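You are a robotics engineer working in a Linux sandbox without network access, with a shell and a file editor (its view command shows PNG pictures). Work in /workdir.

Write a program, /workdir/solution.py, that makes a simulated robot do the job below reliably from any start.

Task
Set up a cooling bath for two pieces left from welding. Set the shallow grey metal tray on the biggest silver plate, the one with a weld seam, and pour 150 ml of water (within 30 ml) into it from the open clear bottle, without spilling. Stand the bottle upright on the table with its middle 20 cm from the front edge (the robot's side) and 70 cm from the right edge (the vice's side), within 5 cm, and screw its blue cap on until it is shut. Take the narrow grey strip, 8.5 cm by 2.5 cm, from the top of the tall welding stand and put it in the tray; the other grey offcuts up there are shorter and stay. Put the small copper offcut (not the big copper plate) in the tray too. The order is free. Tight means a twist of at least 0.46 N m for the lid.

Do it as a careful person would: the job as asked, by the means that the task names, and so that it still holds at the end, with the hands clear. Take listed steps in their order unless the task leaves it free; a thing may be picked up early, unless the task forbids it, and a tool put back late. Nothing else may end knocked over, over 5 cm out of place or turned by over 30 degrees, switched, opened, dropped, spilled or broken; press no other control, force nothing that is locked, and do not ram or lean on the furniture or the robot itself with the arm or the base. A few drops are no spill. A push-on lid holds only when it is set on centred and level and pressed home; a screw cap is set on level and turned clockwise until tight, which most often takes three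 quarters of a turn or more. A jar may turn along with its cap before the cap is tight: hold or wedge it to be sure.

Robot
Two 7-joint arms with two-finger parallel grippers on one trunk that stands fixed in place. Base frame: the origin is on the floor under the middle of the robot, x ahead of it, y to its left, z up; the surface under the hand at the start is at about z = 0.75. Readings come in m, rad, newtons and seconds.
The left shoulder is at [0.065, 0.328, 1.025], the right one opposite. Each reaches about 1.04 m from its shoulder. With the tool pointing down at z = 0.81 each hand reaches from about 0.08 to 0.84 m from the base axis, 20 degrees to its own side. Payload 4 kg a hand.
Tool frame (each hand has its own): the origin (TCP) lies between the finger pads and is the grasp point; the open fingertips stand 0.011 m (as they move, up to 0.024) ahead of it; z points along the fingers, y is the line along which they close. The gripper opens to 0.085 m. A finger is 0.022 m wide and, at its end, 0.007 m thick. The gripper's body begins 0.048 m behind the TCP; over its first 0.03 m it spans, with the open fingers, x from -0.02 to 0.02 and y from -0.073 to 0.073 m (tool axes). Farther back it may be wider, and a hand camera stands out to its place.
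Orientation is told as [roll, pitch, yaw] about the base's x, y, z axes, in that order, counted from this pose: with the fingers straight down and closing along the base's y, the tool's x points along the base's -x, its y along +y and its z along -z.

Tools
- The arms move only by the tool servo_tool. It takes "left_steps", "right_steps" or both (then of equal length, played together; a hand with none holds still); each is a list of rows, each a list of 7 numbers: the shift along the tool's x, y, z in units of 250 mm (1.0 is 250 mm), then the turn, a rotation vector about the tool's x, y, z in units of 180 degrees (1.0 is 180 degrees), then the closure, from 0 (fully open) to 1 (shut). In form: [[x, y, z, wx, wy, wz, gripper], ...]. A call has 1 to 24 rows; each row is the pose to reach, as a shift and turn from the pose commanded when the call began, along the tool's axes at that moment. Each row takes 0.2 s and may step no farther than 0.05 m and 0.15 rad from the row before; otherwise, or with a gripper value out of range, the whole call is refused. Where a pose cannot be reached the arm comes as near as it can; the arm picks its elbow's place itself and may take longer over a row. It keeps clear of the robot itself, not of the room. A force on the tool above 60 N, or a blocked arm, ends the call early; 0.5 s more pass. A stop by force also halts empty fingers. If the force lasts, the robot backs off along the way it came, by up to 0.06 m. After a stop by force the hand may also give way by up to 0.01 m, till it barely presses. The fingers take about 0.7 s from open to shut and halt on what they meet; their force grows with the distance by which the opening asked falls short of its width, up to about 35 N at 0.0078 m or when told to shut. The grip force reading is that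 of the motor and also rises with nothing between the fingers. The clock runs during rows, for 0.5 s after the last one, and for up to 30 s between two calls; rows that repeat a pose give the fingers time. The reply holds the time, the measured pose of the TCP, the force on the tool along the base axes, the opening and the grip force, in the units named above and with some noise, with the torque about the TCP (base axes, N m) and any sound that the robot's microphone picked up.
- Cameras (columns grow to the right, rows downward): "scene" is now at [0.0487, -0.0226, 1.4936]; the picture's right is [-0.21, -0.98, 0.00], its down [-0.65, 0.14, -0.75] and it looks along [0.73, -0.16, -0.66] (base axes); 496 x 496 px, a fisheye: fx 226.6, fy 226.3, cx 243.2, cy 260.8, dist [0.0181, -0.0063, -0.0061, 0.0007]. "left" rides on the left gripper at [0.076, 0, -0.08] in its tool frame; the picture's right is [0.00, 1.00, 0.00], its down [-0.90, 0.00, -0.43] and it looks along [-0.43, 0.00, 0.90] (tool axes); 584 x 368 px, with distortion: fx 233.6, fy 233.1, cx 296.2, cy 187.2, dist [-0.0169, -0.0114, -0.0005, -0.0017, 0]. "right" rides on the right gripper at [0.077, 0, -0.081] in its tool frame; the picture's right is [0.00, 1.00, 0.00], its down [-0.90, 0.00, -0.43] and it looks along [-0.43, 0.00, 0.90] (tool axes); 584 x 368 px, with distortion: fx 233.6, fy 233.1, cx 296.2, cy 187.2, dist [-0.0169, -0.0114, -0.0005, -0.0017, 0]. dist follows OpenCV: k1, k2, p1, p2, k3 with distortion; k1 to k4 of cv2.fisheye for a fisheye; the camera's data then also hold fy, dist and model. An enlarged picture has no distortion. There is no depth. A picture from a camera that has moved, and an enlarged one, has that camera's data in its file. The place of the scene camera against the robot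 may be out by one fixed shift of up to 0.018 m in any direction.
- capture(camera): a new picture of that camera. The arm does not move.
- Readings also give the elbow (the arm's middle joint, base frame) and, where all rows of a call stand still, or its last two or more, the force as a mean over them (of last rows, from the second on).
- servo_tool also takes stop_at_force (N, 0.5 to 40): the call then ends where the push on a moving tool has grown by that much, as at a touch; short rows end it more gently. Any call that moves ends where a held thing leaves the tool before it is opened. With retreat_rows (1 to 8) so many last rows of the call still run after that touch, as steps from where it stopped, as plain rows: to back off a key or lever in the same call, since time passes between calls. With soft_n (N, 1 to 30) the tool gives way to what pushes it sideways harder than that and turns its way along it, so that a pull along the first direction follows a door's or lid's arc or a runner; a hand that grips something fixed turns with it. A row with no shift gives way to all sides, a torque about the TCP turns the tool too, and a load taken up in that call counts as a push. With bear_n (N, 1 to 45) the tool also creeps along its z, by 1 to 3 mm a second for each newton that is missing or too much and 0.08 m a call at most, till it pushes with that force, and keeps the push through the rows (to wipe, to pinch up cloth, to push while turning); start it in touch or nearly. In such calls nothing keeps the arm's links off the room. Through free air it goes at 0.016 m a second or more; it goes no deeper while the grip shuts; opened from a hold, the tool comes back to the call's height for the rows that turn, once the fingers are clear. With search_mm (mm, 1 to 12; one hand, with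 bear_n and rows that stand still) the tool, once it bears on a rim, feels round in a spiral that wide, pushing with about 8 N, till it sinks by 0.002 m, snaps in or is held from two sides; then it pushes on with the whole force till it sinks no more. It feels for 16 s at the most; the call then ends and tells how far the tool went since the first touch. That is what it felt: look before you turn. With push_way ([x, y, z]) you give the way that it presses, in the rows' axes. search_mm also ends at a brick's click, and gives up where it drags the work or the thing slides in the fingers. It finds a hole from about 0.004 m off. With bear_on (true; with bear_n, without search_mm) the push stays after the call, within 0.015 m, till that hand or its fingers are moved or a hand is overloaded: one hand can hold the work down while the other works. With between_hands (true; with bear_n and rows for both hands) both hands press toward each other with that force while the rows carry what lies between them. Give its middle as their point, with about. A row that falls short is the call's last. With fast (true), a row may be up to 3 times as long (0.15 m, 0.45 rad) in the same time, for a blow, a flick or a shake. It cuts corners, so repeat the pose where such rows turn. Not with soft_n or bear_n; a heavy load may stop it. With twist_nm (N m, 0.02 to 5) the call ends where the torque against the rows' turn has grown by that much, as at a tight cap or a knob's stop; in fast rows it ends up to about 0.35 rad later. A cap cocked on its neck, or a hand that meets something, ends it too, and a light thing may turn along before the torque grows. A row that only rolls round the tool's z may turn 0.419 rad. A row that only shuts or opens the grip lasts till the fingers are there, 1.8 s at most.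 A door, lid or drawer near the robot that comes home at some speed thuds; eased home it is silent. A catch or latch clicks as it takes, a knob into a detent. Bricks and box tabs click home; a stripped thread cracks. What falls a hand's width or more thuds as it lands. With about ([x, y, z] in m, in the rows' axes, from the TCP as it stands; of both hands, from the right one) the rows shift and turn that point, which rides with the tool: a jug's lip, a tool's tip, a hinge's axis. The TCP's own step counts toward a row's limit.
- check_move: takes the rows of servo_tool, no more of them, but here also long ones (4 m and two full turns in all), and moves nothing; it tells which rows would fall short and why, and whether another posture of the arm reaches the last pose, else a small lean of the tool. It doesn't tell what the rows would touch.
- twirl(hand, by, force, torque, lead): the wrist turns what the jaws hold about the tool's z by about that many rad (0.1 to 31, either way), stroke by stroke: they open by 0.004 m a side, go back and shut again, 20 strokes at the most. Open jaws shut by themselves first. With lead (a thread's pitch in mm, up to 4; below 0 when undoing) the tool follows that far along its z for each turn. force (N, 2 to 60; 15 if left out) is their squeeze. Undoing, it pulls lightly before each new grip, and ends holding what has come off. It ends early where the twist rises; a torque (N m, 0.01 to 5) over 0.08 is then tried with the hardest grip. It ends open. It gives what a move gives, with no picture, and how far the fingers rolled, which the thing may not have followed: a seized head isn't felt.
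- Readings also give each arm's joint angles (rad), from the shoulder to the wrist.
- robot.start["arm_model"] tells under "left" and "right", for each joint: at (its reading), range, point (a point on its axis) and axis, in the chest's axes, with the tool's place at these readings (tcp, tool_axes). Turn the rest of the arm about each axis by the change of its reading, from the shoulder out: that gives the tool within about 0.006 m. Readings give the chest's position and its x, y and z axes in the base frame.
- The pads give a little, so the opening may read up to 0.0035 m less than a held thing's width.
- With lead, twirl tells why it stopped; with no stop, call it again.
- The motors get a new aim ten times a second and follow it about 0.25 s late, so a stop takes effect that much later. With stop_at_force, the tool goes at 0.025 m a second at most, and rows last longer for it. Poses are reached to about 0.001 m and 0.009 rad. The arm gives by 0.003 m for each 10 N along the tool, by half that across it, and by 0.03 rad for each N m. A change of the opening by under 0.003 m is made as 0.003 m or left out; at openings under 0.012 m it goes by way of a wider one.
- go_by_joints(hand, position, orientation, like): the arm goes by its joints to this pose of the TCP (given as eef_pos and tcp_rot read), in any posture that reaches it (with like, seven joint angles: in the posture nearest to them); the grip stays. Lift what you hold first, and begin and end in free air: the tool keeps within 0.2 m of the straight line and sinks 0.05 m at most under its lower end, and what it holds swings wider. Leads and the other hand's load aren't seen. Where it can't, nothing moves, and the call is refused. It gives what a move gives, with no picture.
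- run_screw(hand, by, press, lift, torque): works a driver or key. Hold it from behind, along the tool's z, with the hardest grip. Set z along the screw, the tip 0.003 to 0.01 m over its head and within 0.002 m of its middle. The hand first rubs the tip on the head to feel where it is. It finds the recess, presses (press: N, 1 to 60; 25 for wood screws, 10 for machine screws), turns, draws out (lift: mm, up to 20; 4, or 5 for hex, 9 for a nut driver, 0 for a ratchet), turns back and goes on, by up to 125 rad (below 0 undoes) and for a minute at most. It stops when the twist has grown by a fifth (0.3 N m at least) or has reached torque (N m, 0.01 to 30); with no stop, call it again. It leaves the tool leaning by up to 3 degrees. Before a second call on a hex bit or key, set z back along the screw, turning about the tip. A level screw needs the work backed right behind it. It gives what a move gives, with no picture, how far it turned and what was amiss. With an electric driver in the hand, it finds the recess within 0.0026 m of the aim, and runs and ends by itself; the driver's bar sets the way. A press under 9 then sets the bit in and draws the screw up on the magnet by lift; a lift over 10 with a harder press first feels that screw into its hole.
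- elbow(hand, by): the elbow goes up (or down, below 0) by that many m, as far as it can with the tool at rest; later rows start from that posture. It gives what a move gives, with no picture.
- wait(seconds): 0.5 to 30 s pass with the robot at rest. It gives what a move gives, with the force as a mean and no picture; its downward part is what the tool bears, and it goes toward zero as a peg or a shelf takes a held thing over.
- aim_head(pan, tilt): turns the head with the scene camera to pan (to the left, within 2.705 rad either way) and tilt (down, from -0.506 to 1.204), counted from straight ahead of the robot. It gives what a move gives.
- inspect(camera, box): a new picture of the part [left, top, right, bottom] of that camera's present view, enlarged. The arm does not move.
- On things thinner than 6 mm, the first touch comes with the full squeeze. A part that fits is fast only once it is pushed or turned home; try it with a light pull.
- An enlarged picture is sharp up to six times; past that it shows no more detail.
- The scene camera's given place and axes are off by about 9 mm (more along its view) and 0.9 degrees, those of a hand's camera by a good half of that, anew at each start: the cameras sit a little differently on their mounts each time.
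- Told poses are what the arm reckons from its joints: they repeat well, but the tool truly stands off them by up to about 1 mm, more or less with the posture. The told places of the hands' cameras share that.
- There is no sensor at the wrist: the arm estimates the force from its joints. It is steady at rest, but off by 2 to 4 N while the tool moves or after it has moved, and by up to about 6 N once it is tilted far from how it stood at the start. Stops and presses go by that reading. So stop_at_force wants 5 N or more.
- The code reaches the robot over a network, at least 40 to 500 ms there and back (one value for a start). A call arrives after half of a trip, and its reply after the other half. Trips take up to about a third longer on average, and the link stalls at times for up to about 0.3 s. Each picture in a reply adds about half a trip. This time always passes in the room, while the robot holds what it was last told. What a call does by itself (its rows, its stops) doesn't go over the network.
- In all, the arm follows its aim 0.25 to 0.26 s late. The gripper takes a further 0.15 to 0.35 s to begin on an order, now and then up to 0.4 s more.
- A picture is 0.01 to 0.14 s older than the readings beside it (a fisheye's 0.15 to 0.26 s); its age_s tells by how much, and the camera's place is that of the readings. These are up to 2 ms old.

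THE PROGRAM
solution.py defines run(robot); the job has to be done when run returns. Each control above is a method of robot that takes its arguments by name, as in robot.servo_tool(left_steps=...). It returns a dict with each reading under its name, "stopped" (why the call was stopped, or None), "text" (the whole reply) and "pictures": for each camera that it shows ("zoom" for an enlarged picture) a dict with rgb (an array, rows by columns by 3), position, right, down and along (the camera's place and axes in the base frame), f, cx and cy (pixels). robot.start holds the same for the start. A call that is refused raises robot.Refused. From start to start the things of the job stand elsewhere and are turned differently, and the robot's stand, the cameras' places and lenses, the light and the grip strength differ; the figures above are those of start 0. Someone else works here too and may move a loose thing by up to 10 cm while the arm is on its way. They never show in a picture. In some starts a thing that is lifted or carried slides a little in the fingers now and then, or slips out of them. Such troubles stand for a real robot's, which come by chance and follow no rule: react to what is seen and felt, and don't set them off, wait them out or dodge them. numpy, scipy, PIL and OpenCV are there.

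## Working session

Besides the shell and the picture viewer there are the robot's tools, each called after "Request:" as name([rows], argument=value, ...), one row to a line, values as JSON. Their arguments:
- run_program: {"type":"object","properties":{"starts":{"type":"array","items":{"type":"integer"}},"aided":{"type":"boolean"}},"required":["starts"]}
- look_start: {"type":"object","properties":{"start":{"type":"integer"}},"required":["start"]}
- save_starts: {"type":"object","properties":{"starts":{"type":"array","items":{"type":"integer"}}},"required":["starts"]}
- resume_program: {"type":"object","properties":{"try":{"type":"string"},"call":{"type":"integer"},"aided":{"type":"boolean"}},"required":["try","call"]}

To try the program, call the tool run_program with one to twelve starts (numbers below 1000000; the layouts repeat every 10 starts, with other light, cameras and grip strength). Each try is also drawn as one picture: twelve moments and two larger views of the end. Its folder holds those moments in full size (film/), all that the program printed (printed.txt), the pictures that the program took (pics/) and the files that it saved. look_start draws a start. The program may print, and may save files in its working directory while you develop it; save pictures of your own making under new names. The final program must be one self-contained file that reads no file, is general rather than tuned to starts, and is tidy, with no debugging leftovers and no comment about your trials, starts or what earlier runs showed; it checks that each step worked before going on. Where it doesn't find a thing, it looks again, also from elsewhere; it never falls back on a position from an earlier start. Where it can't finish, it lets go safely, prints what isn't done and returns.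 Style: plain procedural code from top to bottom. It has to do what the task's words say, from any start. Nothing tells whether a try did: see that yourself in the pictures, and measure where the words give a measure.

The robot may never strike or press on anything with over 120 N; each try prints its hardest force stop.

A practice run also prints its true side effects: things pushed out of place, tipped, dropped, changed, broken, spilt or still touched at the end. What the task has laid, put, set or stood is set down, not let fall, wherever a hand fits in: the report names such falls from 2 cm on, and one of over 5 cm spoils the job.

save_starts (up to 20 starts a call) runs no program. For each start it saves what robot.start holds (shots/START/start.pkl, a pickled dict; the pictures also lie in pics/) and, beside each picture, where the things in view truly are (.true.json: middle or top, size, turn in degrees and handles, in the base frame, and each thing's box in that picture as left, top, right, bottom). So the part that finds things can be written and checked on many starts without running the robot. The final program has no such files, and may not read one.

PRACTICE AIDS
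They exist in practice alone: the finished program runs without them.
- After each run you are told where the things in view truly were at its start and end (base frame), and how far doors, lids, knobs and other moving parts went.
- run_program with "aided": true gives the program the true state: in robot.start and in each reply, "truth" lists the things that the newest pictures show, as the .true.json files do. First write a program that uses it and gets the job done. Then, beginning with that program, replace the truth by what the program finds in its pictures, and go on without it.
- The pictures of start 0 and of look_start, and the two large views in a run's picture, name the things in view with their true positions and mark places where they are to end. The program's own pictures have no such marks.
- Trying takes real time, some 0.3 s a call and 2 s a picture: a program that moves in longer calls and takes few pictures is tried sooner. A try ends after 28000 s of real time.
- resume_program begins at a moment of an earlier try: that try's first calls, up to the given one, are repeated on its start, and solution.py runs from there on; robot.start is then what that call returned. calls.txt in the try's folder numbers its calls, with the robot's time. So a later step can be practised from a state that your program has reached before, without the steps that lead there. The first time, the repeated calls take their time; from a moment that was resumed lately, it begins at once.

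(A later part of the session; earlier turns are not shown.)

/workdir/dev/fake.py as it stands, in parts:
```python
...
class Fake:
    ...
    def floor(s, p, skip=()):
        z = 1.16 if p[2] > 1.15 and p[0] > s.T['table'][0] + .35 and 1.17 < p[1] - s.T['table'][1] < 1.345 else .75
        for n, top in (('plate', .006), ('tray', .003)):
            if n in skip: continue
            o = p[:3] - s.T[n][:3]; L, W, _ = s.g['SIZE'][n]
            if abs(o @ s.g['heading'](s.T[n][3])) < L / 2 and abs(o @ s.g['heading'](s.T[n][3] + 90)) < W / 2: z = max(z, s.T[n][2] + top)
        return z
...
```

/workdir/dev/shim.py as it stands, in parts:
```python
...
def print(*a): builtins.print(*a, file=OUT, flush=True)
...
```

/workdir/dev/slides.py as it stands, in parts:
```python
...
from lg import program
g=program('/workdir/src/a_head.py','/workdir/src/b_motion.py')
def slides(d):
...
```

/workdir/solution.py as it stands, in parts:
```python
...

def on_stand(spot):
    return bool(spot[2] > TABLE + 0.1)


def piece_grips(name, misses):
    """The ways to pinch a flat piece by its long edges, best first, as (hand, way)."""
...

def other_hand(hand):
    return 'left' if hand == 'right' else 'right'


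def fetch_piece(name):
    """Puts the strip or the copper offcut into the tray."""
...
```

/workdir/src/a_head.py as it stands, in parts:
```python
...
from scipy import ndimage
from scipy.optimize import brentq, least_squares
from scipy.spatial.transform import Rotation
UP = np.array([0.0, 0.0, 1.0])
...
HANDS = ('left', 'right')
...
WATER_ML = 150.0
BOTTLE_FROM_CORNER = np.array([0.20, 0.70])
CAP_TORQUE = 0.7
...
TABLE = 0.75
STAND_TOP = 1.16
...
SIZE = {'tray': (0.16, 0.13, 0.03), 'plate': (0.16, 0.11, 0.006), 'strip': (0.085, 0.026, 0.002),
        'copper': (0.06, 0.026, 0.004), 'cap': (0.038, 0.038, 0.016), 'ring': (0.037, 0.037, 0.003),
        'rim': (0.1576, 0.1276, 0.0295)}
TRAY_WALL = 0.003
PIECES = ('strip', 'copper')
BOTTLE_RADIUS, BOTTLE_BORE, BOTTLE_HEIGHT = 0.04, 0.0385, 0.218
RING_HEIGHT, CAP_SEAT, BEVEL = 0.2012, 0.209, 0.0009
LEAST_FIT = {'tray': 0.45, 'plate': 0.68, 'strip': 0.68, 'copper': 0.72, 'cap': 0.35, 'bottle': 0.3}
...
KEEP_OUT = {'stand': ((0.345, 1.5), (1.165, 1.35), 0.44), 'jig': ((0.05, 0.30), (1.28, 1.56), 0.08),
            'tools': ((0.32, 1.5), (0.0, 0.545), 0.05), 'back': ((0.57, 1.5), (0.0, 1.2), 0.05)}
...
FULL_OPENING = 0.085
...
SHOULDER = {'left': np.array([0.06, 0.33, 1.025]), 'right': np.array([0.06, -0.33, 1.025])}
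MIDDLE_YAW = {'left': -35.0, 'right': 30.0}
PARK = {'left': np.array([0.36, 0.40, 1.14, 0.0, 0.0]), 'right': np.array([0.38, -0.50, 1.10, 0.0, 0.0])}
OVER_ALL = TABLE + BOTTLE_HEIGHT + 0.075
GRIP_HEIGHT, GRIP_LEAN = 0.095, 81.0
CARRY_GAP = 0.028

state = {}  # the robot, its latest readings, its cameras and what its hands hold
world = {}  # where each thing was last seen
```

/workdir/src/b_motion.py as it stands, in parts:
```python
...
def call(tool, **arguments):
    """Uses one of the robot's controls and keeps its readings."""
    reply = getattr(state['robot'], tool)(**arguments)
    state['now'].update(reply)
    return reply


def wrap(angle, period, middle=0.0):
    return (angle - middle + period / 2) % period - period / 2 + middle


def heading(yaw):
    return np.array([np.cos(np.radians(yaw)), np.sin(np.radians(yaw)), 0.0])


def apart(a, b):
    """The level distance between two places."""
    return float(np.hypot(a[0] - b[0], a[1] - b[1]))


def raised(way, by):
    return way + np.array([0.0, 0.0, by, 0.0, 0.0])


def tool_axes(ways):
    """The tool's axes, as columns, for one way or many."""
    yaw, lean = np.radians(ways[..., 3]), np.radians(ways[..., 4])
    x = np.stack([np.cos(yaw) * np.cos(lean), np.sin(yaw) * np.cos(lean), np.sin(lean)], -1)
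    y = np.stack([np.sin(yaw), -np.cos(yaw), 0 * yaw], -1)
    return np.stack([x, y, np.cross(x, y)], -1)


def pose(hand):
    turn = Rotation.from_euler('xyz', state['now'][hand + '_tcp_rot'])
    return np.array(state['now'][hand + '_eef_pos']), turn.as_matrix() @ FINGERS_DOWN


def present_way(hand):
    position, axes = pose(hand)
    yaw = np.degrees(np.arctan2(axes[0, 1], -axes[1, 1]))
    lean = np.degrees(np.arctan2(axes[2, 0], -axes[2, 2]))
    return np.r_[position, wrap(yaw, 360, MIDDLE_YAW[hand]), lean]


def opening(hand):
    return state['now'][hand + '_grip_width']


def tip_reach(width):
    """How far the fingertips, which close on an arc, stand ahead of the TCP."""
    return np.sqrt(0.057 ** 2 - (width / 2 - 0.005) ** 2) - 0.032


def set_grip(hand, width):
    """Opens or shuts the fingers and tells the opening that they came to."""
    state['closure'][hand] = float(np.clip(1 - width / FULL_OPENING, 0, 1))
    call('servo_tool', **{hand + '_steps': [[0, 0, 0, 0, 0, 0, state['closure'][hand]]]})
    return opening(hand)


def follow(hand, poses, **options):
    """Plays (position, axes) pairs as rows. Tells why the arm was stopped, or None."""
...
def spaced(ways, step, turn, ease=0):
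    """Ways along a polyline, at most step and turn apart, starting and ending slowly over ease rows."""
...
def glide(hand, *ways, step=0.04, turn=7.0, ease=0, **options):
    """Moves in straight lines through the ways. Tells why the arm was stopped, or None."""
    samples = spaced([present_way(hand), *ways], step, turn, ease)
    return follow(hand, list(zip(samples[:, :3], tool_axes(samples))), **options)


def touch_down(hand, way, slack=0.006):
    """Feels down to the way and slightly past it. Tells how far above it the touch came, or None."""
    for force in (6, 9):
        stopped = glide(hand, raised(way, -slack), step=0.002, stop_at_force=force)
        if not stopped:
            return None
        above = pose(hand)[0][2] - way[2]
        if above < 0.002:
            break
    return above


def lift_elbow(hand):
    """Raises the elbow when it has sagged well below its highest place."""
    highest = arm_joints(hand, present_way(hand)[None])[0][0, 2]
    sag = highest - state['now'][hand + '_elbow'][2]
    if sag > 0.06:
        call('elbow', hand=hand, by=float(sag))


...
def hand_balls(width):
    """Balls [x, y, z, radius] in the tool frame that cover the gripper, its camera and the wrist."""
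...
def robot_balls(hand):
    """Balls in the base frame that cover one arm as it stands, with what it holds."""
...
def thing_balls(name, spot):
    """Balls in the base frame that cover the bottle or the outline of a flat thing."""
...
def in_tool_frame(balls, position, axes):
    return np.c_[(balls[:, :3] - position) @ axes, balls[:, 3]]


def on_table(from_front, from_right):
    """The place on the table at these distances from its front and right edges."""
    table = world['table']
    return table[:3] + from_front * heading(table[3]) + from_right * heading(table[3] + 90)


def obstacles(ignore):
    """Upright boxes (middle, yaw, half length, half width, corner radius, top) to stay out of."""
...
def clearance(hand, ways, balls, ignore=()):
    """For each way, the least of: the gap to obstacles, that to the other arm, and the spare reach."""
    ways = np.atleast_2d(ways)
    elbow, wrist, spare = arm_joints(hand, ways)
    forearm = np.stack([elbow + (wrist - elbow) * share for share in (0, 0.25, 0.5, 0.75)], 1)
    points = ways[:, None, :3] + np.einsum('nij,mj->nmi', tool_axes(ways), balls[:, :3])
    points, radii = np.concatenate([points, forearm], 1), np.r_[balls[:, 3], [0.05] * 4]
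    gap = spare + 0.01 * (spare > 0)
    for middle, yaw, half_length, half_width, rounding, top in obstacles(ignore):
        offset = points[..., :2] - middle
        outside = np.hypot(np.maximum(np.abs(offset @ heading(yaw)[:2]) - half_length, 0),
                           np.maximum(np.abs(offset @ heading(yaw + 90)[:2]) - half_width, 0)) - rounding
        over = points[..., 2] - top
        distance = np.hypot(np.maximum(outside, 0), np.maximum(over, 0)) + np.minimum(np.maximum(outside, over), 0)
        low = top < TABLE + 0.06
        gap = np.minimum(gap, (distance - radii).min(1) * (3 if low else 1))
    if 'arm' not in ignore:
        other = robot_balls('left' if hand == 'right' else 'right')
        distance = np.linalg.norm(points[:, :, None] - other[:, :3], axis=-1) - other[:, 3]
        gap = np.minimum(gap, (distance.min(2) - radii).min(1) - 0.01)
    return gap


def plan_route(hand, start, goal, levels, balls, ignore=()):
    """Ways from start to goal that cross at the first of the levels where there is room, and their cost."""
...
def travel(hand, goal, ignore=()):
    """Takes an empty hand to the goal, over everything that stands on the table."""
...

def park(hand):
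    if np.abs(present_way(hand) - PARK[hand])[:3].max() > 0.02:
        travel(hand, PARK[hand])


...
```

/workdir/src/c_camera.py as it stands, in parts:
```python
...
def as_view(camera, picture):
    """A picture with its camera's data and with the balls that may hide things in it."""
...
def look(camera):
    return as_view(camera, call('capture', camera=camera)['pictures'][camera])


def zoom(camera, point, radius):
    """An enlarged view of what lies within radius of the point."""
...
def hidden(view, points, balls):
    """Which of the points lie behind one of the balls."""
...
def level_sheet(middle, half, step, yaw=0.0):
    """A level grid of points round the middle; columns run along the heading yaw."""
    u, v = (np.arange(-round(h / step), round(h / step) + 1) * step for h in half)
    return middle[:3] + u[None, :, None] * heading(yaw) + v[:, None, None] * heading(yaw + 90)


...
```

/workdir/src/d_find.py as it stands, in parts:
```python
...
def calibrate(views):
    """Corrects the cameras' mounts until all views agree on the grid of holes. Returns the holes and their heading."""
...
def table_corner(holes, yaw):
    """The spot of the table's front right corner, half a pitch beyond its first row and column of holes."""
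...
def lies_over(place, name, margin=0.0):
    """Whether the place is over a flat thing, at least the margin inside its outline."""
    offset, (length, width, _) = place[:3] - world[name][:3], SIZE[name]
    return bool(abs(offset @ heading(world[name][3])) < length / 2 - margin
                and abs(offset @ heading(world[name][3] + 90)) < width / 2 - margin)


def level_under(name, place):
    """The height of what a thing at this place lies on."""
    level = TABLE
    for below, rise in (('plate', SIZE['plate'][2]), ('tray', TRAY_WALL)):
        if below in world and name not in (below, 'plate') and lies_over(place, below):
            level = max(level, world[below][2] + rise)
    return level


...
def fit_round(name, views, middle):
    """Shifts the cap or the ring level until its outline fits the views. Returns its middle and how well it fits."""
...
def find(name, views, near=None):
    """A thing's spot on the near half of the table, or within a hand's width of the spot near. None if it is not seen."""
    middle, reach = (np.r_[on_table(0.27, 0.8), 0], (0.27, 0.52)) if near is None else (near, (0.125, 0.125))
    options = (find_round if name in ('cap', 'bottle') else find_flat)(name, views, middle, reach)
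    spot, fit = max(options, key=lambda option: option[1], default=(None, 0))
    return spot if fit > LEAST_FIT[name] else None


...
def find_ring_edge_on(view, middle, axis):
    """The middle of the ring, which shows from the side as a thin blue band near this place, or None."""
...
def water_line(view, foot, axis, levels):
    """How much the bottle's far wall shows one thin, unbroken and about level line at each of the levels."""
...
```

```bash
cd /workdir && python - <<'E'
p='src/a_head.py'; s=open(p).read()
s=s.replace("""GRIP_HEIGHT, GRIP_LEAN = 0.095, 81.0
CARRY_GAP = 0.028
""","""TURNING_LEVEL = np.array([[0.42, -0.02, 1.10, -44.0, 0.0], [0.50, -0.10, 1.08, -44.0, 81.0], [0.42, -0.12, 1.08, -90.0, 81.0]])

# Handling the bottle: the grips' heights over its foot, their lean, and its gap to the table when carried.
POURING_GRIP, CAPPING_GRIP, GRIP_LEAN = 0.118, 0.095, 81.0
CARRY_GAP = 0.028
# Its bore holds this much per metre of level; held level, it keeps this level, and that much less per degree beyond.
ML_PER_METRE = 1e6 * np.pi * BOTTLE_BORE ** 2
LEVEL_KEPT, LEVEL_PER_DEGREE = 0.058, 0.0054
""")
s=s.replace("from scipy.optimize import brentq, least_squares","from scipy.optimize import least_squares")
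open(p,'w').write(s)

p='src/b_motion.py'; s=open(p).read()
s=s.replace("def touch_down(hand, way, slack=0.006):","def touch_down(hand, way):").replace("raised(way, -slack)","raised(way, -0.015)")
s=s.replace('''def opening(hand):''','''def other_hand(hand):
    return 'left' if hand == 'right' else 'right'


def opening(hand):''')
s=s.replace("other = robot_balls('left' if hand == 'right' else 'right')","other = robot_balls(other_hand(hand))")
s=s[:s.index('def park(hand):')]+'''def unfold(hand):
    """Brings an arm into the posture with the elbow up and every joint far from its limits, and parks it."""
    place = np.array([0.33, SHOULDER[hand][1], STAND_TOP + 0.12 * (hand == 'left')])
    position, axes = pose(hand)
    follow(hand, [(p, axes) for p in np.linspace(position, place, 7)[1:]])
    call('go_by_joints', hand=hand, position=place.tolist(), orientation=[0.0, 0.0, float(np.pi)],
         like=[0.0, 0.0, 0.0, 1.5, 0.0, 1.6, 0.0])
    glide(hand, PARK[hand])


def is_level(hand):
    return present_way(hand)[4] > 60


def park(hand):
    """Takes an empty hand out of the way, pointing down, and unfolds its arm if that has wound itself up."""
    if is_level(hand):
        travel(hand, TURNING_LEVEL[2])
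        glide(hand, TURNING_LEVEL[1], TURNING_LEVEL[0])
        lift_elbow(hand)
    if np.abs(present_way(hand) - PARK[hand])[:3].max() > 0.02:
        travel(hand, PARK[hand])
        if abs(state['now'][hand + '_joint angles'][0]) > 1.1:
            unfold(hand)


def turn_level():
    """Turns the left hand level, high over the table, with its elbow up."""
    if not is_level('left'):
        park('left')
        travel('left', TURNING_LEVEL[0])
        for way in TURNING_LEVEL[1:]:
            glide('left', way)
            lift_elbow('left')


# ---------------------------------------------------------------- gripping and carrying

def yaws_for(hand, yaw):
    """The headings within the wrist's range that equal yaw but for half turns."""
    options = wrap(yaw, 180, MIDDLE_YAW[hand]) + 180 * np.arange(-1, 2)
    return [float(option) for option in options if abs(option - MIDDLE_YAW[hand]) < 170]


def pinch_way(point, yaw, lean, width):
    """The way at which the lowest corner of the fingertips is at the point."""
    axes = tool_axes(np.array([0, 0, 0, yaw, lean], float))
    return np.r_[point - axes[:, 2] * tip_reach(width) + axes[:, 0] * 0.011 * (lean > 0), yaw, lean]


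def viewpoint(way):
    """A way above a grip from which the hand camera sees past the fingers."""
    return way + np.r_[0.075 * UP - 0.02 * heading(way[3]), 0, 0]


def approach_gap(hand, way, width, ignore):
    """The clearance on the way down to a grip."""
    top = raised(viewpoint(way), max(OVER_ALL - viewpoint(way)[2], 0))
    column = np.vstack([top, spaced([top, viewpoint(way), raised(way, 0.02), way], 0.02, 10)])
    return clearance(hand, column, hand_balls(width), ignore).min()


def take_hold(hand, name):
    """Notes that the hand now carries the thing."""
    state['held'][hand] = name
    state['load'][hand] = in_tool_frame(thing_balls(name, world[name]), *pose(hand))


def let_go(hand, width):
    set_grip(hand, width)
    state['held'][hand], state['load'][hand] = None, np.zeros((0, 4))


def withdraw(hand, width):
    """Opens the fingers and rises from a grip to its viewpoint."""
    let_go(hand, width)
    glide(hand, raised(present_way(hand), 0.04), viewpoint(present_way(hand)), step=0.02)


def still_holds(hand, width):
    return opening(hand) > width - max(0.3 * width, 0.0012)


def loaded_balls(hand):
    return np.vstack([hand_balls(opening(hand)), state['load'][hand]])


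def loaded_route(hand, goal, levels, ignore):
    ways = plan_route(hand, present_way(hand), goal, levels, loaded_balls(hand), ignore)[0]
    if ways is None:
        raise RuntimeError('the %s hand has no free way with the %s' % (hand, state['held'][hand]))
    return ways


def carry(hand, goal, levels, width, ignore, step=0.02):
    """Takes the hand with its load to the goal. Tells whether the load is still in it."""
    for _ in range(3):
        if not still_holds(hand, width):
            return False
        glide(hand, *loaded_route(hand, goal, levels, ignore), step=step, turn=5.0, ease=3)
        if np.linalg.norm(pose(hand)[0] - goal[:3]) < 0.01:
            return still_holds(hand, width)
    raise RuntimeError('the %s hand was held up with the %s' % (hand, state['held'][hand]))


def room_at(place, ignore=()):
    """The level gap between a place and the nearest thing or the table's front edge."""
    gaps = [(place[:3] - on_table(0, 0)) @ heading(world['table'][3])]
    for middle, yaw, half_length, half_width, rounding, _ in obstacles(ignore):
        offset = place[:2] - middle
        gaps.append(np.hypot(max(abs(offset @ heading(yaw)[:2]) - half_length, 0),
                             max(abs(offset @ heading(yaw + 90)[:2]) - half_width, 0)) - rounding)
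    return min(gaps)
'''
open(p,'w').write(s)

p='src/d_find.py'; s=open(p).read()
s=s.replace('''def level_under(name, place):''','''def on_stand(spot):
    return bool(spot[2] > TABLE + 0.1)


def level_under(name, place):''')
open(p,'w').write(s)
E
cat > src/e_steps.py <<'E'


# ---------------------------------------------------------------- keeping track of the things

def overview():
    """Enlarged views of the table's near half from the head."""
    return [zoom('scene', np.array([0.45, y, TABLE]), 0.3) for y in (-0.3, 0.14)]


def survey():
    """Looks over the table with every camera, calibrates them and finds the things."""
    views = [as_view(camera, state['robot'].start['pictures'][camera]) for camera in HANDS]
    for hand in HANDS:
        unfold(hand)
    call('aim_head', pan=0.0, tilt=0.95)
    views += [look('scene'), look('left'), look('right')] + overview()
    tours = {'left': [(0.36, 0.18, 1.08, -20, 20), (0.42, 0.08, 1.05, -110, 15), (0.33, 0.15, 1.05, 50, 5)],
             'right': [(0.42, -0.55, 1.06, -50, 25), (0.50, -0.20, 1.05, 10, 20), (0.38, -0.12, 1.05, 110, 15)]}
    for hand in HANDS:
        for way in tours[hand]:
            glide(hand, np.array(way, float))
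            views.append(look(hand))
        glide(hand, PARK[hand])
    world['table'] = table_corner(*calibrate(views))
    state['first views'] = views
    for name in ('bottle', 'tray', 'plate', 'cap', 'copper'):
        spot = find(name, views)
        if spot is not None:
            note(name, spot)
    locate('bottle', 'tray', 'plate')


def in_tray(name):
    """Whether the piece was last seen lying on the tray's floor."""
    return name in world and 'tray' in world and not on_stand(world[name]) and lies_over(world[name], 'tray', 0.012)


def note(name, spot):
    """Keeps a thing's new spot and tells whether it is a different one. What lies in the tray goes with it."""
    before = world.get(name, spot)
    spot = np.r_[spot[:3], wrap(spot[3], 180, before[3])]
    if name == 'tray':
        turn = Rotation.from_euler('z', spot[3] - before[3], degrees=True)
        for piece in filter(in_tray, PIECES):
            world[piece] = np.r_[spot[:3] + turn.apply(world[piece][:3] - before[:3]), world[piece][3] + spot[3] - before[3]]
    world[name] = spot
    return apart(spot, before) > 0.012 or abs(spot[3] - before[3]) > 10


def search_stand():
    """Looks at the stand's top from several sides. Returns the strip's spot there, or None."""
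    (front, _), sides, _ = KEEP_OUT['stand']
    middle = on_table(front + 0.12, np.mean(sides)) + (STAND_TOP - TABLE) * UP
    views, spot = [], None
    for shift, yaw, lean in (((-0.16, 0.0), 0, 42), ((-0.15, -0.11), 20, 38), ((-0.15, 0.06), -25, 38)):
        if spot is None:
            travel('left', np.r_[middle[:2] + shift, STAND_TOP + 0.125, yaw, lean])
            views.append(zoom('left', middle, 0.12))
            spot = find('strip', views, near=np.r_[middle, 0]) if len(views) > 1 else None
    return spot


def search_table(name, last):
    """Looks from the head, and with the empty hands above the last spot and from other sides. Returns a spot or None."""
    tour = [('right', (0.45, -0.22, 1.06, 10, 20)), ('left', (0.40, 0.12, 1.06, -40, 20)), ('left', (0.34, 0.22, 1.06, 15, 15)),
            ('right', (0.36, -0.15, 1.06, 110, 15)), ('left', (0.36, 0.10, 1.06, -120, 15)), ('right', (0.36, -0.42, 1.06, -20, 15))]
    if last is not None:
        last = np.r_[last[:2], TABLE, last[3]]
        hand = 'left' if last[1] > 0 and not state['held']['left'] else 'right'
        tour.insert(0, (hand, (*(last - 0.05 * np.r_[heading(MIDDLE_YAW[hand]), 0])[:2], 1.06, MIDDLE_YAW[hand], 0)))
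    views = overview()
    for hand, way in tour:
        way = np.array(way, float)
        if state['held'][hand] or clearance(hand, way, hand_balls(opening(hand)))[0] < 0.005:
            continue
        travel(hand, way)
        views.append(look(hand))
        spot = None if last is None else find(name, views + [zoom(hand, last, 0.15)], near=last)
        park(hand)
        spot = find(name, views) if spot is None else spot
        if spot is not None:
            return spot
    return None


def search(name):
    """Finds a thing that is not where it was thought to be."""
    last, spot = world.get(name), None
    for hand in HANDS:
        if not state['held'][hand] and not (name == 'strip' and hand == 'left' and not is_level(hand)):
            park(hand)
    if name == 'strip' and (last is None or on_stand(last)):
        spot = search_stand()
    if spot is None:
        spot = search_table(name, last)
    if spot is None:
        world.pop(name, None)
        raise RuntimeError('the %s is not to be seen' % name)
    note(name, spot)


def locate(*names):
    for name in names:
        if name not in world:
            search(name)


def moved_meanwhile(name):
    """Looks from the head whether a thing has been moved, and keeps its new spot if so."""
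    balls = thing_balls(name, world[name])
    top = balls[balls[:, 2] > balls[:, 2].max() - 0.01, :3]
    view = zoom('scene', top.mean(0), 0.2)
    spot = find(name, [view], near=world[name]) if hidden(view, top, view['robot']).mean() < 0.4 else None
    return spot is not None and apart(spot, world[name]) > 0.012 and note(name, spot)


def look_closely(hand, name):
    """Looks at a thing below the hand, or searches for it. Tells whether it lies about where it was thought to."""
    before = world[name]
    spot = find(name, [look(hand), zoom(hand, before, SIZE[name][0] / 2 + 0.025)], near=before)
    if spot is not None:
        return not note(name, spot)
    travel(hand, raised(present_way(hand), 0.12), ignore=(name,))
    spot = find(name, [look(hand), zoom(hand, before, 0.14)], near=before)
    if spot is None:
        search(name)
        return False
    return not note(name, spot)


def find_dropped(hand, name):
    """Looks for a thing that has just slipped out of the hand."""
    here = present_way(hand)
    let_go(hand, SIZE[name][1] + 0.012)
    offset, (fronts, sides, _) = here[:3] - on_table(0, 0), KEEP_OUT['stand']
    over_stand = offset[0] > fronts[0] and sides[0] < offset[1] < sides[1]
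    world[name] = np.r_[here[:2], STAND_TOP if over_stand else TABLE, here[3]]
    search(name)


# ---------------------------------------------------------------- the strip and the copper offcut

def drop_way(hand, name, grip):
    """The best way to lay a piece that was taken at the way grip on the tray's floor, its spot there, and their merit."""
    tray, other = world['tray'], 'copper' if name == 'strip' else 'strip'
    taken = thing_balls(other, world[other])[:, :3] if other in world else np.zeros((1, 3))
    best = (None, None, -np.inf)
    for side, reach in ((90, 0.022), (270, 0.022), (0, 0.028), (180, 0.028)):
        bed = np.r_[tray[:3] + reach * heading(tray[3] + side) + TRAY_WALL * UP, tray[3] + side + 90]
        overlaps = np.linalg.norm(thing_balls(name, bed)[:, None, :3] - taken, axis=-1).min() < 0.034
        for yaw in yaws_for(hand, bed[3]):
            turn = Rotation.from_euler('z', yaw - grip[3], degrees=True)
            way = np.r_[bed[:3] + turn.apply(grip[:3] - world[name][:3]), yaw, grip[4]]
            gap = approach_gap(hand, way, SIZE[name][1] + 0.012, ('tray', *PIECES, 'plate', 'arm'))
            merit = min(gap, 0.02) - 0.00005 * abs(yaw - grip[3]) - overlaps
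            if gap > 0 and merit > best[2]:
                best = (way, bed, merit)
    return best


def piece_grips(name, misses):
    """The ways to pinch a flat piece by its long edges, best first, as (hand, way)."""
    spot, width = world[name], SIZE[name][1]
    ignore = (name, 'plate', 'arm', 'stand') if on_stand(spot) else (name, 'plate', 'arm')
    backs = np.roll((0.018, 0.026, 0.008) if on_stand(spot) else (0.0, 0.014, -0.014), -misses)
    options = []
    for back in backs:
        for hand in HANDS:
            for yaw in yaws_for(hand, spot[3]):
                for lean in (0, 10, 20, 30, 40):
                    way = pinch_way(spot[:3] - back * heading(yaw), yaw, lean, width)
                    gap = approach_gap(hand, way, width + 0.012, ignore)
                    merit = drop_way(hand, name, way)[2] if gap > 0 else -np.inf
                    if np.isfinite(merit):
                        options.append((merit + min(gap, 0.03) - 0.0003 * lean, hand, way))
        if options:
            break
    return [option[1:] for option in sorted(options, key=lambda option: -option[0])]


def way_off_stand(hand, hover):
    """Ways from over the stand down to a free place at the height of the way hover, which do not pass over the tray."""
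    start, best, best_cost = present_way(hand), [], np.inf
    for place in level_sheet(on_table(0.22, 1.04), (0.12, 0.2), 0.02).reshape(-1, 3):
        passes = any(lies_over(point, 'tray', -0.035) for point in np.linspace(start[:3], place, 20))
        cost = apart(place, on_table(0.2, 1.17)) + 5 * max(0.06 - room_at(place), 0) + passes
        for yaw in (hover[3], start[3]):
            ways = [np.r_[place[:2], start[2:]], np.r_[place[:2], hover[2], yaw, hover[4]]]
            if cost < best_cost and clearance(hand, spaced(ways, 0.02, 10), loaded_balls(hand)).min() > 0.008:
                best, best_cost = ways, cost
    return best


def lay_in_tray(hand, name):
    """Carries a piece that the hand has just gripped low over the tray's rim and sets it down. Tells whether it got there."""
    width, grip, over_rim = SIZE[name][1], present_way(hand), SIZE['tray'][2] + 0.009
    glide(hand, raised(grip, 0.05 if on_stand(grip) else over_rim), step=0.01, ease=2)
    for _ in range(5):
        if not still_holds(hand, width):
            return False
        moved_meanwhile('bottle')
        drop, bed, _ = drop_way(hand, name, grip)
        if drop is None:
            break
        hover = raised(drop, over_rim)
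        ways = way_off_stand(hand, hover) if pose(hand)[0][2] > STAND_TOP else []
        if ways:
            glide(hand, *ways, step=0.02, turn=5.0, ease=3)
        if not carry(hand, hover, [hover[2], OVER_ALL], width, (*PIECES, 'plate', 'tray')):
            return False
        tray = find('tray', [look(hand), zoom('scene', world['tray'], 0.2)], near=world['tray'])
        if tray is not None and apart(tray, world['tray']) > 0.008:
            note('tray', tray)
            continue
        glide(hand, raised(drop, 0.014), step=0.01)
        touch_down(hand, drop)
        if not still_holds(hand, width):
            return False
        world[name] = bed
        withdraw(hand, width + 0.010)
        return True
    raise RuntimeError('there is no room to lay it in the tray')


def fetch_piece(name):
    """Puts the strip or the copper offcut into the tray."""
    width, misses = SIZE[name][1], 0
    locate('bottle', 'tray', name)
    for _ in range(12):
        if in_tray(name):
            return
        moved_meanwhile('bottle')
        moved_meanwhile('tray')
        grips = piece_grips(name, misses)
        if not grips:
            make_room(piece_grips, name, misses)
            continue
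        hand, way = grips[0]
        park(other_hand(hand))
        set_grip(hand, width + (0.008 if on_stand(world[name]) else 0.012))
        travel(hand, viewpoint(way), ignore=(name, 'plate'))
        if not look_closely(hand, name):
            continue
        grips = [grip for by, grip in piece_grips(name, misses) if by == hand and np.abs(grip - way)[3:].max() < 15]
        if not grips:
            continue
        way = grips[0]
        glide(hand, raised(way, 0.035))
        glide(hand, raised(way, 0.005), step=0.005, stop_at_force=10)
        above = touch_down(hand, way)
        if above is not None and above < 0.0025:
            glide(hand, raised(present_way(hand), 0.0006))
            set_grip(hand, 0)
        if not width - 0.004 < opening(hand) < width + 0.003:
            misses += 1
            withdraw(hand, width + 0.012)
            continue
        take_hold(hand, name)
        if lay_in_tray(hand, name):
            look_closely(hand, name)
        else:
            find_dropped(hand, name)
    raise RuntimeError('it could not be gripped')


# ---------------------------------------------------------------- the tray

def wall_reach(wall):
    return SIZE['tray'][1 if wall % 180 else 0] / 2 - TRAY_WALL / 2


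def wall_way(tray, wall, yaw):
    """The way that pinches the middle of a tray's wall; wall is its heading from the tray's long side."""
    return pinch_way(tray[:3] + wall_reach(wall) * heading(tray[3] + wall) + 0.009 * UP, yaw, 0, TRAY_WALL)


def tray_move(hand, bed):
    """The best way to take the tray by a wall and set it on the bed, as (hand, wall, grip, set-down way), or None."""
    tray, ignore, options = world['tray'], ('tray', 'plate', *filter(in_tray, PIECES), 'arm'), []
    for wall in (90, 270, 0, 180):
        for yaw in yaws_for(hand, tray[3] + wall + 90):
            grip = wall_way(tray, wall, yaw)
            gap = approach_gap(hand, grip, 0.025, ignore)
            load = in_tool_frame(thing_balls('tray', tray), grip[:3], tool_axes(grip))
            for end_yaw in yaws_for(hand, bed[3] + wall + 90):
                end = wall_way(np.r_[bed[:3], tray[3] + end_yaw - yaw], wall, end_yaw)
                end_gap = min(approach_gap(hand, end, 0.02, ignore), clearance(hand, end, load, ignore + ('tools', 'back'))[0])
                if min(gap, end_gap) > 0:
                    merit = min(gap, 0.03) + min(end_gap, 0.03) - 0.0001 * abs(end_yaw - yaw) - 0.015 * (wall % 180 == 0)
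                    options.append((merit, wall, grip, end, load))
    best, best_cost = None, np.inf
    for merit, wall, grip, end, load in sorted(options, key=lambda option: -option[0])[:4]:
        balls = np.vstack([hand_balls(TRAY_WALL), load])
        cost = plan_route(hand, raised(grip, 0.035), raised(end, 0.03), [TABLE], balls, ignore)[1] - 20 * merit
        if cost < best_cost:
            best, best_cost = (hand, wall, grip, end), cost
    return best


def next_tray_move():
    """A move onto the plate with the right hand, or one with the left hand that brings a far tray within its reach."""
    move = tray_move('right', world['plate'] + [0, 0, SIZE['plate'][2], 0])
    for from_front, from_right in ((0.17, 1.04), (0.26, 0.98), (0.12, 0.95)):
        if move is None and apart(world['tray'], SHOULDER['right']) > 0.66:
            move = tray_move('left', np.r_[on_table(from_front, from_right), world['tray'][3]])
    return move


def tray_on_plate():
    return apart(world['tray'], world['plate']) < 0.02


def set_tray_down(hand, wall, end):
    """Carries the gripped tray low over the table and sets it down at the way end, unless it is lost on the way."""
    width, grip, ignore = opening(hand), present_way(hand), ('tray', 'plate', *filter(in_tray, PIECES))
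    glide(hand, raised(grip, 0.035), step=0.01, ease=2)
    moved_meanwhile('bottle')
    if carry(hand, raised(end, 0.03), [TABLE], width, ignore, step=0.015):
        glide(hand, raised(end, 0.016), step=0.01)
        touch_down(hand, end)
    here = present_way(hand)
    yaw = world['tray'][3] + here[3] - grip[3]
    middle = here[:3] - wall_reach(wall) * heading(yaw + wall)
    note('tray', np.r_[middle[:2], level_under('tray', middle), yaw], exact=True)
    withdraw(hand, 0.02)


def move_tray():
    """Sets the tray, with what lies in it, on the welded plate."""
    locate('bottle', 'tray', 'plate')
    for _ in range(12):
        if tray_on_plate():
            return
        moved_meanwhile('bottle')
        moved_meanwhile('plate')
        move = next_tray_move()
        if move is None:
            make_room(next_tray_move)
            continue
        hand, wall, grip, end = move
        park(other_hand(hand))
        set_grip(hand, 0.025)
        travel(hand, viewpoint(grip), ignore=('tray',))
        yaw = grip[3] - world['tray'][3]
        if not look_closely(hand, 'tray'):
            continue
        grip = wall_way(world['tray'], wall, world['tray'][3] + yaw)
        glide(hand, raised(grip, 0.03))
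        if glide(hand, grip, step=0.005, stop_at_force=8) or not 0.001 < set_grip(hand, 0) < 0.007:
            withdraw(hand, 0.025)
            continue
        take_hold(hand, 'tray')
        set_tray_down(hand, wall, end)
        look_closely(hand, 'tray')
        if tray_on_plate():
            park(hand)
            moved_meanwhile('plate')
    raise RuntimeError('it could not be gripped and carried')


# ---------------------------------------------------------------- holding the bottle

def grip_height():
    """How far the bottle's foot is from the point between the left hand's pads."""
    return RING_HEIGHT - np.linalg.norm(state['neck'])


def grip_frame():
    """The point between the left hand's pads, and the axes ahead, left and up that ride with that hand."""
    position, axes = pose('left')
    axes = axes @ tool_axes(np.array([0, 0, 0, 0, GRIP_LEAN])).T
    return position + 0.002 * axes[:, 0], axes


def held_bottle():
    """The foot and the axis of the bottle in the left hand."""
    pivot, axes = grip_frame()
    axis = axes @ state['neck'] / np.linalg.norm(state['neck'])
    return pivot - grip_height() * axis, axis


def bottle_way(place, yaw):
    """The way at which the left hand, coming from the side, has the bottle upright at the place."""
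    tilt = np.degrees(np.arctan2(state['neck'][0], state['neck'][2]))
    return np.r_[place[:3] + grip_height() * UP - 0.002 * heading(yaw), yaw, GRIP_LEAN + tilt]


def drawn_back(way, by):
    return way - np.r_[by * heading(way[3]), 0, 0]


def side_heading(place):
    """The heading from which the left hand best gets at a bottle that stands at the place, or None."""
    best, best_merit = None, -np.inf
    for yaw in range(-145, -30, 5):
        way = np.r_[place[:3] + CAPPING_GRIP * UP, yaw, GRIP_LEAN]
        back = drawn_back(way, 0.085)
        ways = spaced([raised(back, 0.2), back, way], 0.02, 10)
        gap = clearance('left', ways, hand_balls(FULL_OPENING), ('bottle', 'arm')).min()
        merit = min(gap, 0.04) - 0.0002 * abs(yaw + 95)
        if gap > 0 and merit > best_merit:
            best, best_merit = float(yaw), merit
    return best


def watch_bottle():
    """Tells from the ring on its neck how the bottle has slid and tilted between the fingers.

    The first look after a grip shows the camera's own error. The fingers keep the bottle centred, so
    a ring that seems shifted sideways has one end misread, and its distance is trusted that much less.
    """
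    if not still_holds('left', 2 * BOTTLE_RADIUS):
        let_go('left', FULL_OPENING)
        raise RuntimeError('the bottle slipped out of the hand')
    foot, axis = held_bottle()
    ring = None if state['capped'] else find_ring_edge_on(look('left'), foot + RING_HEIGHT * axis, axis)
    if ring is not None:
        pivot, axes = grip_frame()
        seen = (ring - pivot) @ axes
        ahead, aside, up = seen - state.setdefault('ring error', seen - state['neck'])
        state['neck'] = np.array([np.sign(ahead) * max(abs(ahead) - 3.6 * abs(aside), 0), 0, up])
    upright = np.r_[held_bottle()[0], 0]
    if axis[2] > 0.98:
        state['load']['left'] = in_tool_frame(thing_balls('bottle', upright), *pose('left'))


def shut_on_bottle(yaw, height):
    """Brings the open left fingers round the standing bottle at this height and shuts them. Tells whether they hold it."""
    state['neck'] = (RING_HEIGHT - height) * UP
    state.pop('ring error', None)
    if glide('left', bottle_way(world['bottle'], yaw), step=0.004) or not 0.072 < set_grip('left', 0) < 0.083:
        set_grip('left', FULL_OPENING)
        return False
    take_hold('left', 'bottle')
    watch_bottle()
    return True


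def close_in(way):
    """Moves the open left hand up to the bottle step by step. Tells whether the bottle stayed where it was."""
    for back, step in ((0.065, 0.02), (0.045, 0.008), (0.025, 0.004)):
        if glide('left', drawn_back(way, back), step=step) or moved_meanwhile('bottle'):
            return False
    return True


def take_bottle(height):
    """Grips the standing bottle from the side with the left hand, this high over its foot."""
    locate('bottle')
    park('right')
    let_go('left', FULL_OPENING)
    state['neck'] = (RING_HEIGHT - height) * UP
    for _ in range(8):
        turn_level()
        moved_meanwhile('bottle')
        yaw = side_heading(world['bottle'])
        if yaw is None:
            break
        travel('left', raised(drawn_back(bottle_way(world['bottle'], yaw), 0.085), 0.07))
        neck = world['bottle'][:3] + RING_HEIGHT * UP
        spot = find('bottle', [zoom('scene', neck, 0.15), look('left'), zoom('left', neck, 0.035)], near=world['bottle'])
        if spot is None:
            search('bottle')
        elif not note('bottle', spot):
            way = bottle_way(spot, yaw)
            if close_in(way) and shut_on_bottle(yaw, height):
                return
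            glide('left', drawn_back(way, 0.085), step=0.01)
    raise RuntimeError('the bottle could not be gripped')


def move_bottle(place, yaw):
    """Carries the upright bottle to above the place, low over the table and in short legs, watching it in the hand."""
    for _ in range(30):
        here, goal = present_way('left'), raised(bottle_way(place, yaw), CARRY_GAP)
        if goal[2] - here[2] > 0.004 or abs(goal[4] - here[4]) > 1.5:
            glide('left', np.r_[here[:2], max(goal[2], here[2]), here[3], goal[4]], step=0.006, turn=1.5, ease=2)
        elif np.linalg.norm((here - goal)[:3]) > 0.005 or abs(here[3] - yaw) > 2:
            ways = loaded_route('left', goal, [TABLE, goal[2] + 0.035], ('bottle', 'plate'))
            glide('left', *spaced([here, *ways], 0.012, 5.0)[:12], step=0.012, turn=5.0, ease=3)
        else:
            return
        watch_bottle()
    raise RuntimeError('the bottle could not be carried')


def stand_bottle(place):
    """Stands the bottle that the left hand has at the place, and keeps hold of it."""
    yaw = side_heading(place)
    move_bottle(place, yaw)
    way = bottle_way(place, yaw)
    if touch_down('left', way) is None and touch_down('left', raised(way, -0.015)) is None:
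        raise RuntimeError('the bottle did not come to stand')
    world['bottle'] = np.r_[held_bottle()[0][:2], TABLE, 0]


def grip_anew(height):
    """Lets the bottle that the left hand has just stood settle upright, and grips it again at this height."""
    let_go('left', FULL_OPENING)
    call('wait', seconds=1.0)
    if not shut_on_bottle(present_way('left')[3], height):
        leave_bottle()
        take_bottle(height)


def leave_bottle():
    let_go('left', FULL_OPENING)
    glide('left', drawn_back(present_way('left'), 0.075), step=0.008, ease=2)
    park('left')


def free_place(goal, room, from_cap=0.0):
    """The place nearest to the goal where the left hand can stand the bottle with this room round it, this far from the cap."""
    for place in sorted(level_sheet(goal, (0.16, 0.3), 0.01).reshape(-1, 3), key=lambda place: apart(place, goal)):
        if room_at(place, ('bottle',)) > BOTTLE_RADIUS + room and (not from_cap or apart(place, world['cap']) > from_cap):
            if side_heading(place) is not None:
                return place
    raise RuntimeError('there is no room for the bottle')


def make_room(plan, *arguments):
    """Stands the bottle at the roomiest place with which the function plan finds a way to do its step."""
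    stands = world.pop('bottle')
    places = [place for place in level_sheet(on_table(0.2, 0.85), (0.12, 0.3), 0.04).reshape(-1, 3) if room_at(place) > 0.07]
    tried, chosen = [stands], None
    for place in sorted(places, key=room_at, reverse=True) if plan(*arguments) else []:
        if chosen is None and min(apart(place, other) for other in tried) > 0.07 and side_heading(place) is not None:
            tried.append(place)
            world['bottle'] = np.r_[place, 0]
            chosen = place if plan(*arguments) else None
    world['bottle'] = stands
    if chosen is None:
        raise RuntimeError('there is no room for the hand')
    take_bottle(POURING_GRIP)
    stand_bottle(chosen)
    leave_bottle()


# ---------------------------------------------------------------- pouring

def pouring_place(yaw, tilt):
    """The place under the grip at which the bottle, tipped to the hand's left, ends with its mouth over the tray."""
    reach = BOTTLE_HEIGHT - grip_height() + 0.025 + 0.035 * max(1 - tilt / 55, 0)
    return np.r_[(world['tray'][:3] - reach * heading(yaw + 90))[:2], TABLE]


def pouring_heading():
    """The left hand's heading for pouring, and None if there is no room."""
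    best, best_merit = None, -np.inf
    for yaw in range(-130, -35, 5):
        ways = np.array([raised(bottle_way(pouring_place(yaw, tilt), yaw), CARRY_GAP) for tilt in (0, 20)])
        gap = clearance('left', ways[0], loaded_balls('left'), ('bottle', 'plate', 'arm'))[0]
        gap = min(gap, clearance('left', ways[1], loaded_balls('left'), ('bottle', 'plate', 'arm', 'tray'))[0])
        merit = min(gap, 0.03) - 0.0002 * abs(yaw + 80)
        if gap > 0 and merit > best_merit:
            best, best_merit = float(yaw), merit
    return best


def tipped(yaw, tilt):
    """The left hand's position and axes that tip the bottle by this angle towards the tray."""
    way, angle = bottle_way(pouring_place(yaw, tilt), yaw), np.radians(tilt)
    height = max(CARRY_GAP + grip_height() * np.cos(angle) + BOTTLE_RADIUS * np.sin(angle), 0.11)
    return np.r_[way[:2], TABLE + height], Rotation.from_rotvec(-angle * heading(yaw)).as_matrix() @ tool_axes(way)


def tip_bottle(end, rate):
    """Tips the bottle from its present tilt to another by rate degrees a row."""
    yaw, start = state['pouring heading'], np.degrees(np.arccos(np.clip(held_bottle()[1][2], -1, 1)))
    tilts = spaced([[0, 0, 0, start, 0], [0, 0, 0, end, 0]], 1, rate, ease=2)[:, 3]
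    shift = pose('left')[0] - tipped(yaw, start)[0]
    poses = [(position + shift * max(1 - (row + 1) / min(len(tilts), 6), 0), axes)
             for row, (position, axes) in enumerate(tipped(yaw, tilt) for tilt in tilts)]
    stopped = follow('left', poses)
    if stopped:
        raise RuntimeError('tipping the bottle was stopped: ' + stopped)


def water_level():
    """The water's height in the held bottle: the one line on its far wall that stays level at several small tilts."""
    levels, lines = np.arange(0.03, 0.128, 0.0004), []
    for tilt in (0, 15, 30, 22, 8, 27):
        tip_bottle(tilt, 2.5)
        call('wait', seconds=2.0)
        watch_bottle()
        foot, axis = held_bottle()
        view = zoom('left', foot + 0.08 * axis + BOTTLE_BORE * heading(state['pouring heading']), 0.055)
        line = ndimage.maximum_filter1d(water_line(view, foot, axis, levels), 7)
        lines.append(np.log(ndimage.gaussian_filter1d(line, 2) + 0.001))
        score = np.exp(np.mean(lines[-3:], axis=0))
        if len(lines) >= 3 and score.max() > 0.42:
            return levels[score.argmax()]
    raise RuntimeError('the water in the bottle is not to be seen')


def bring_bottle_to_tray():
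    """Holds the bottle upright beside the tray, with a grip that suits pouring."""
    if state['held']['left'] != 'bottle':
        take_bottle(POURING_GRIP)
    for _ in range(6):
        yaw = state['pouring heading'] = pouring_heading()
        if yaw is None or not tray_on_plate():
            break
        move_bottle(pouring_place(yaw, 0), yaw)
        if grip_height() > POURING_GRIP + 0.02:
            stand_bottle(free_place(pouring_place(yaw, 0), 0.02))
            grip_anew(POURING_GRIP)
        elif not moved_meanwhile('tray'):
            return
    raise RuntimeError('there is no way to pour into the tray on the plate')


def pour():
    """Pours into the tray in stages, and reads from the level in the bottle how much has gone."""
    if not tray_on_plate():
        raise RuntimeError('the tray is not on the plate')
    kept = LEVEL_KEPT
    tilt = level = None
    for _ in range(6):
        bring_bottle_to_tray()
        before, level = level, water_level()
        full = state.setdefault('full level', level)
        poured = (full - level) * ML_PER_METRE
        if poured > WATER_ML - 14:
            tip_bottle(0, 3.0)
            return
        if tilt is not None:
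            shown = level + (tilt - 90) * LEVEL_PER_DEGREE
            kept = shown if before - level > 0.003 else max(shown, kept + 0.003)
        aim = WATER_ML - (45 if poured < 60 else 3)
        tilt = 90 + (kept - (full - aim / ML_PER_METRE)) / LEVEL_PER_DEGREE
        if not 75 < tilt < 100:
            break
        tip_bottle(60, 3.0)
        watch_bottle()
        tip_bottle(tilt, 0.6)
        call('wait', seconds=7.0)
        tip_bottle(0, 3.0)
    raise RuntimeError('too little water came out')


# ---------------------------------------------------------------- the cap

def cap_way(spot, yaw):
    return pinch_way(spot[:3] + 0.003 * UP, yaw, 0, SIZE['cap'][0])


def cap_heading():
    """The right hand's best heading for pinching the cap, or None."""
    best, best_merit = None, -np.inf
    for yaw in range(-120, 166, 15):
        gap = approach_gap('right', cap_way(world['cap'], yaw), 0.055, ('cap', 'plate'))
        merit = min(gap, 0.025) - 0.0001 * abs(yaw - 30)
        if gap > 0 and merit > best_merit:
            best, best_merit = float(yaw), merit
    return best


def locate_neck():
    """The middle of the ring on the standing bottle, from two opposite sides, which also shows the hand camera's error."""
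    ring, found = world['bottle'][:3] + RING_HEIGHT * UP, []
    for yaw in (140.0, -40.0):
        travel('right', viewpoint(cap_way(ring - SIZE['cap'][2] / 2 * UP, yaw)))
        view = zoom('right', ring, 0.045)
        place, fit = fit_round('ring', [view], ring)
        if fit < LEAST_FIT['bottle']:
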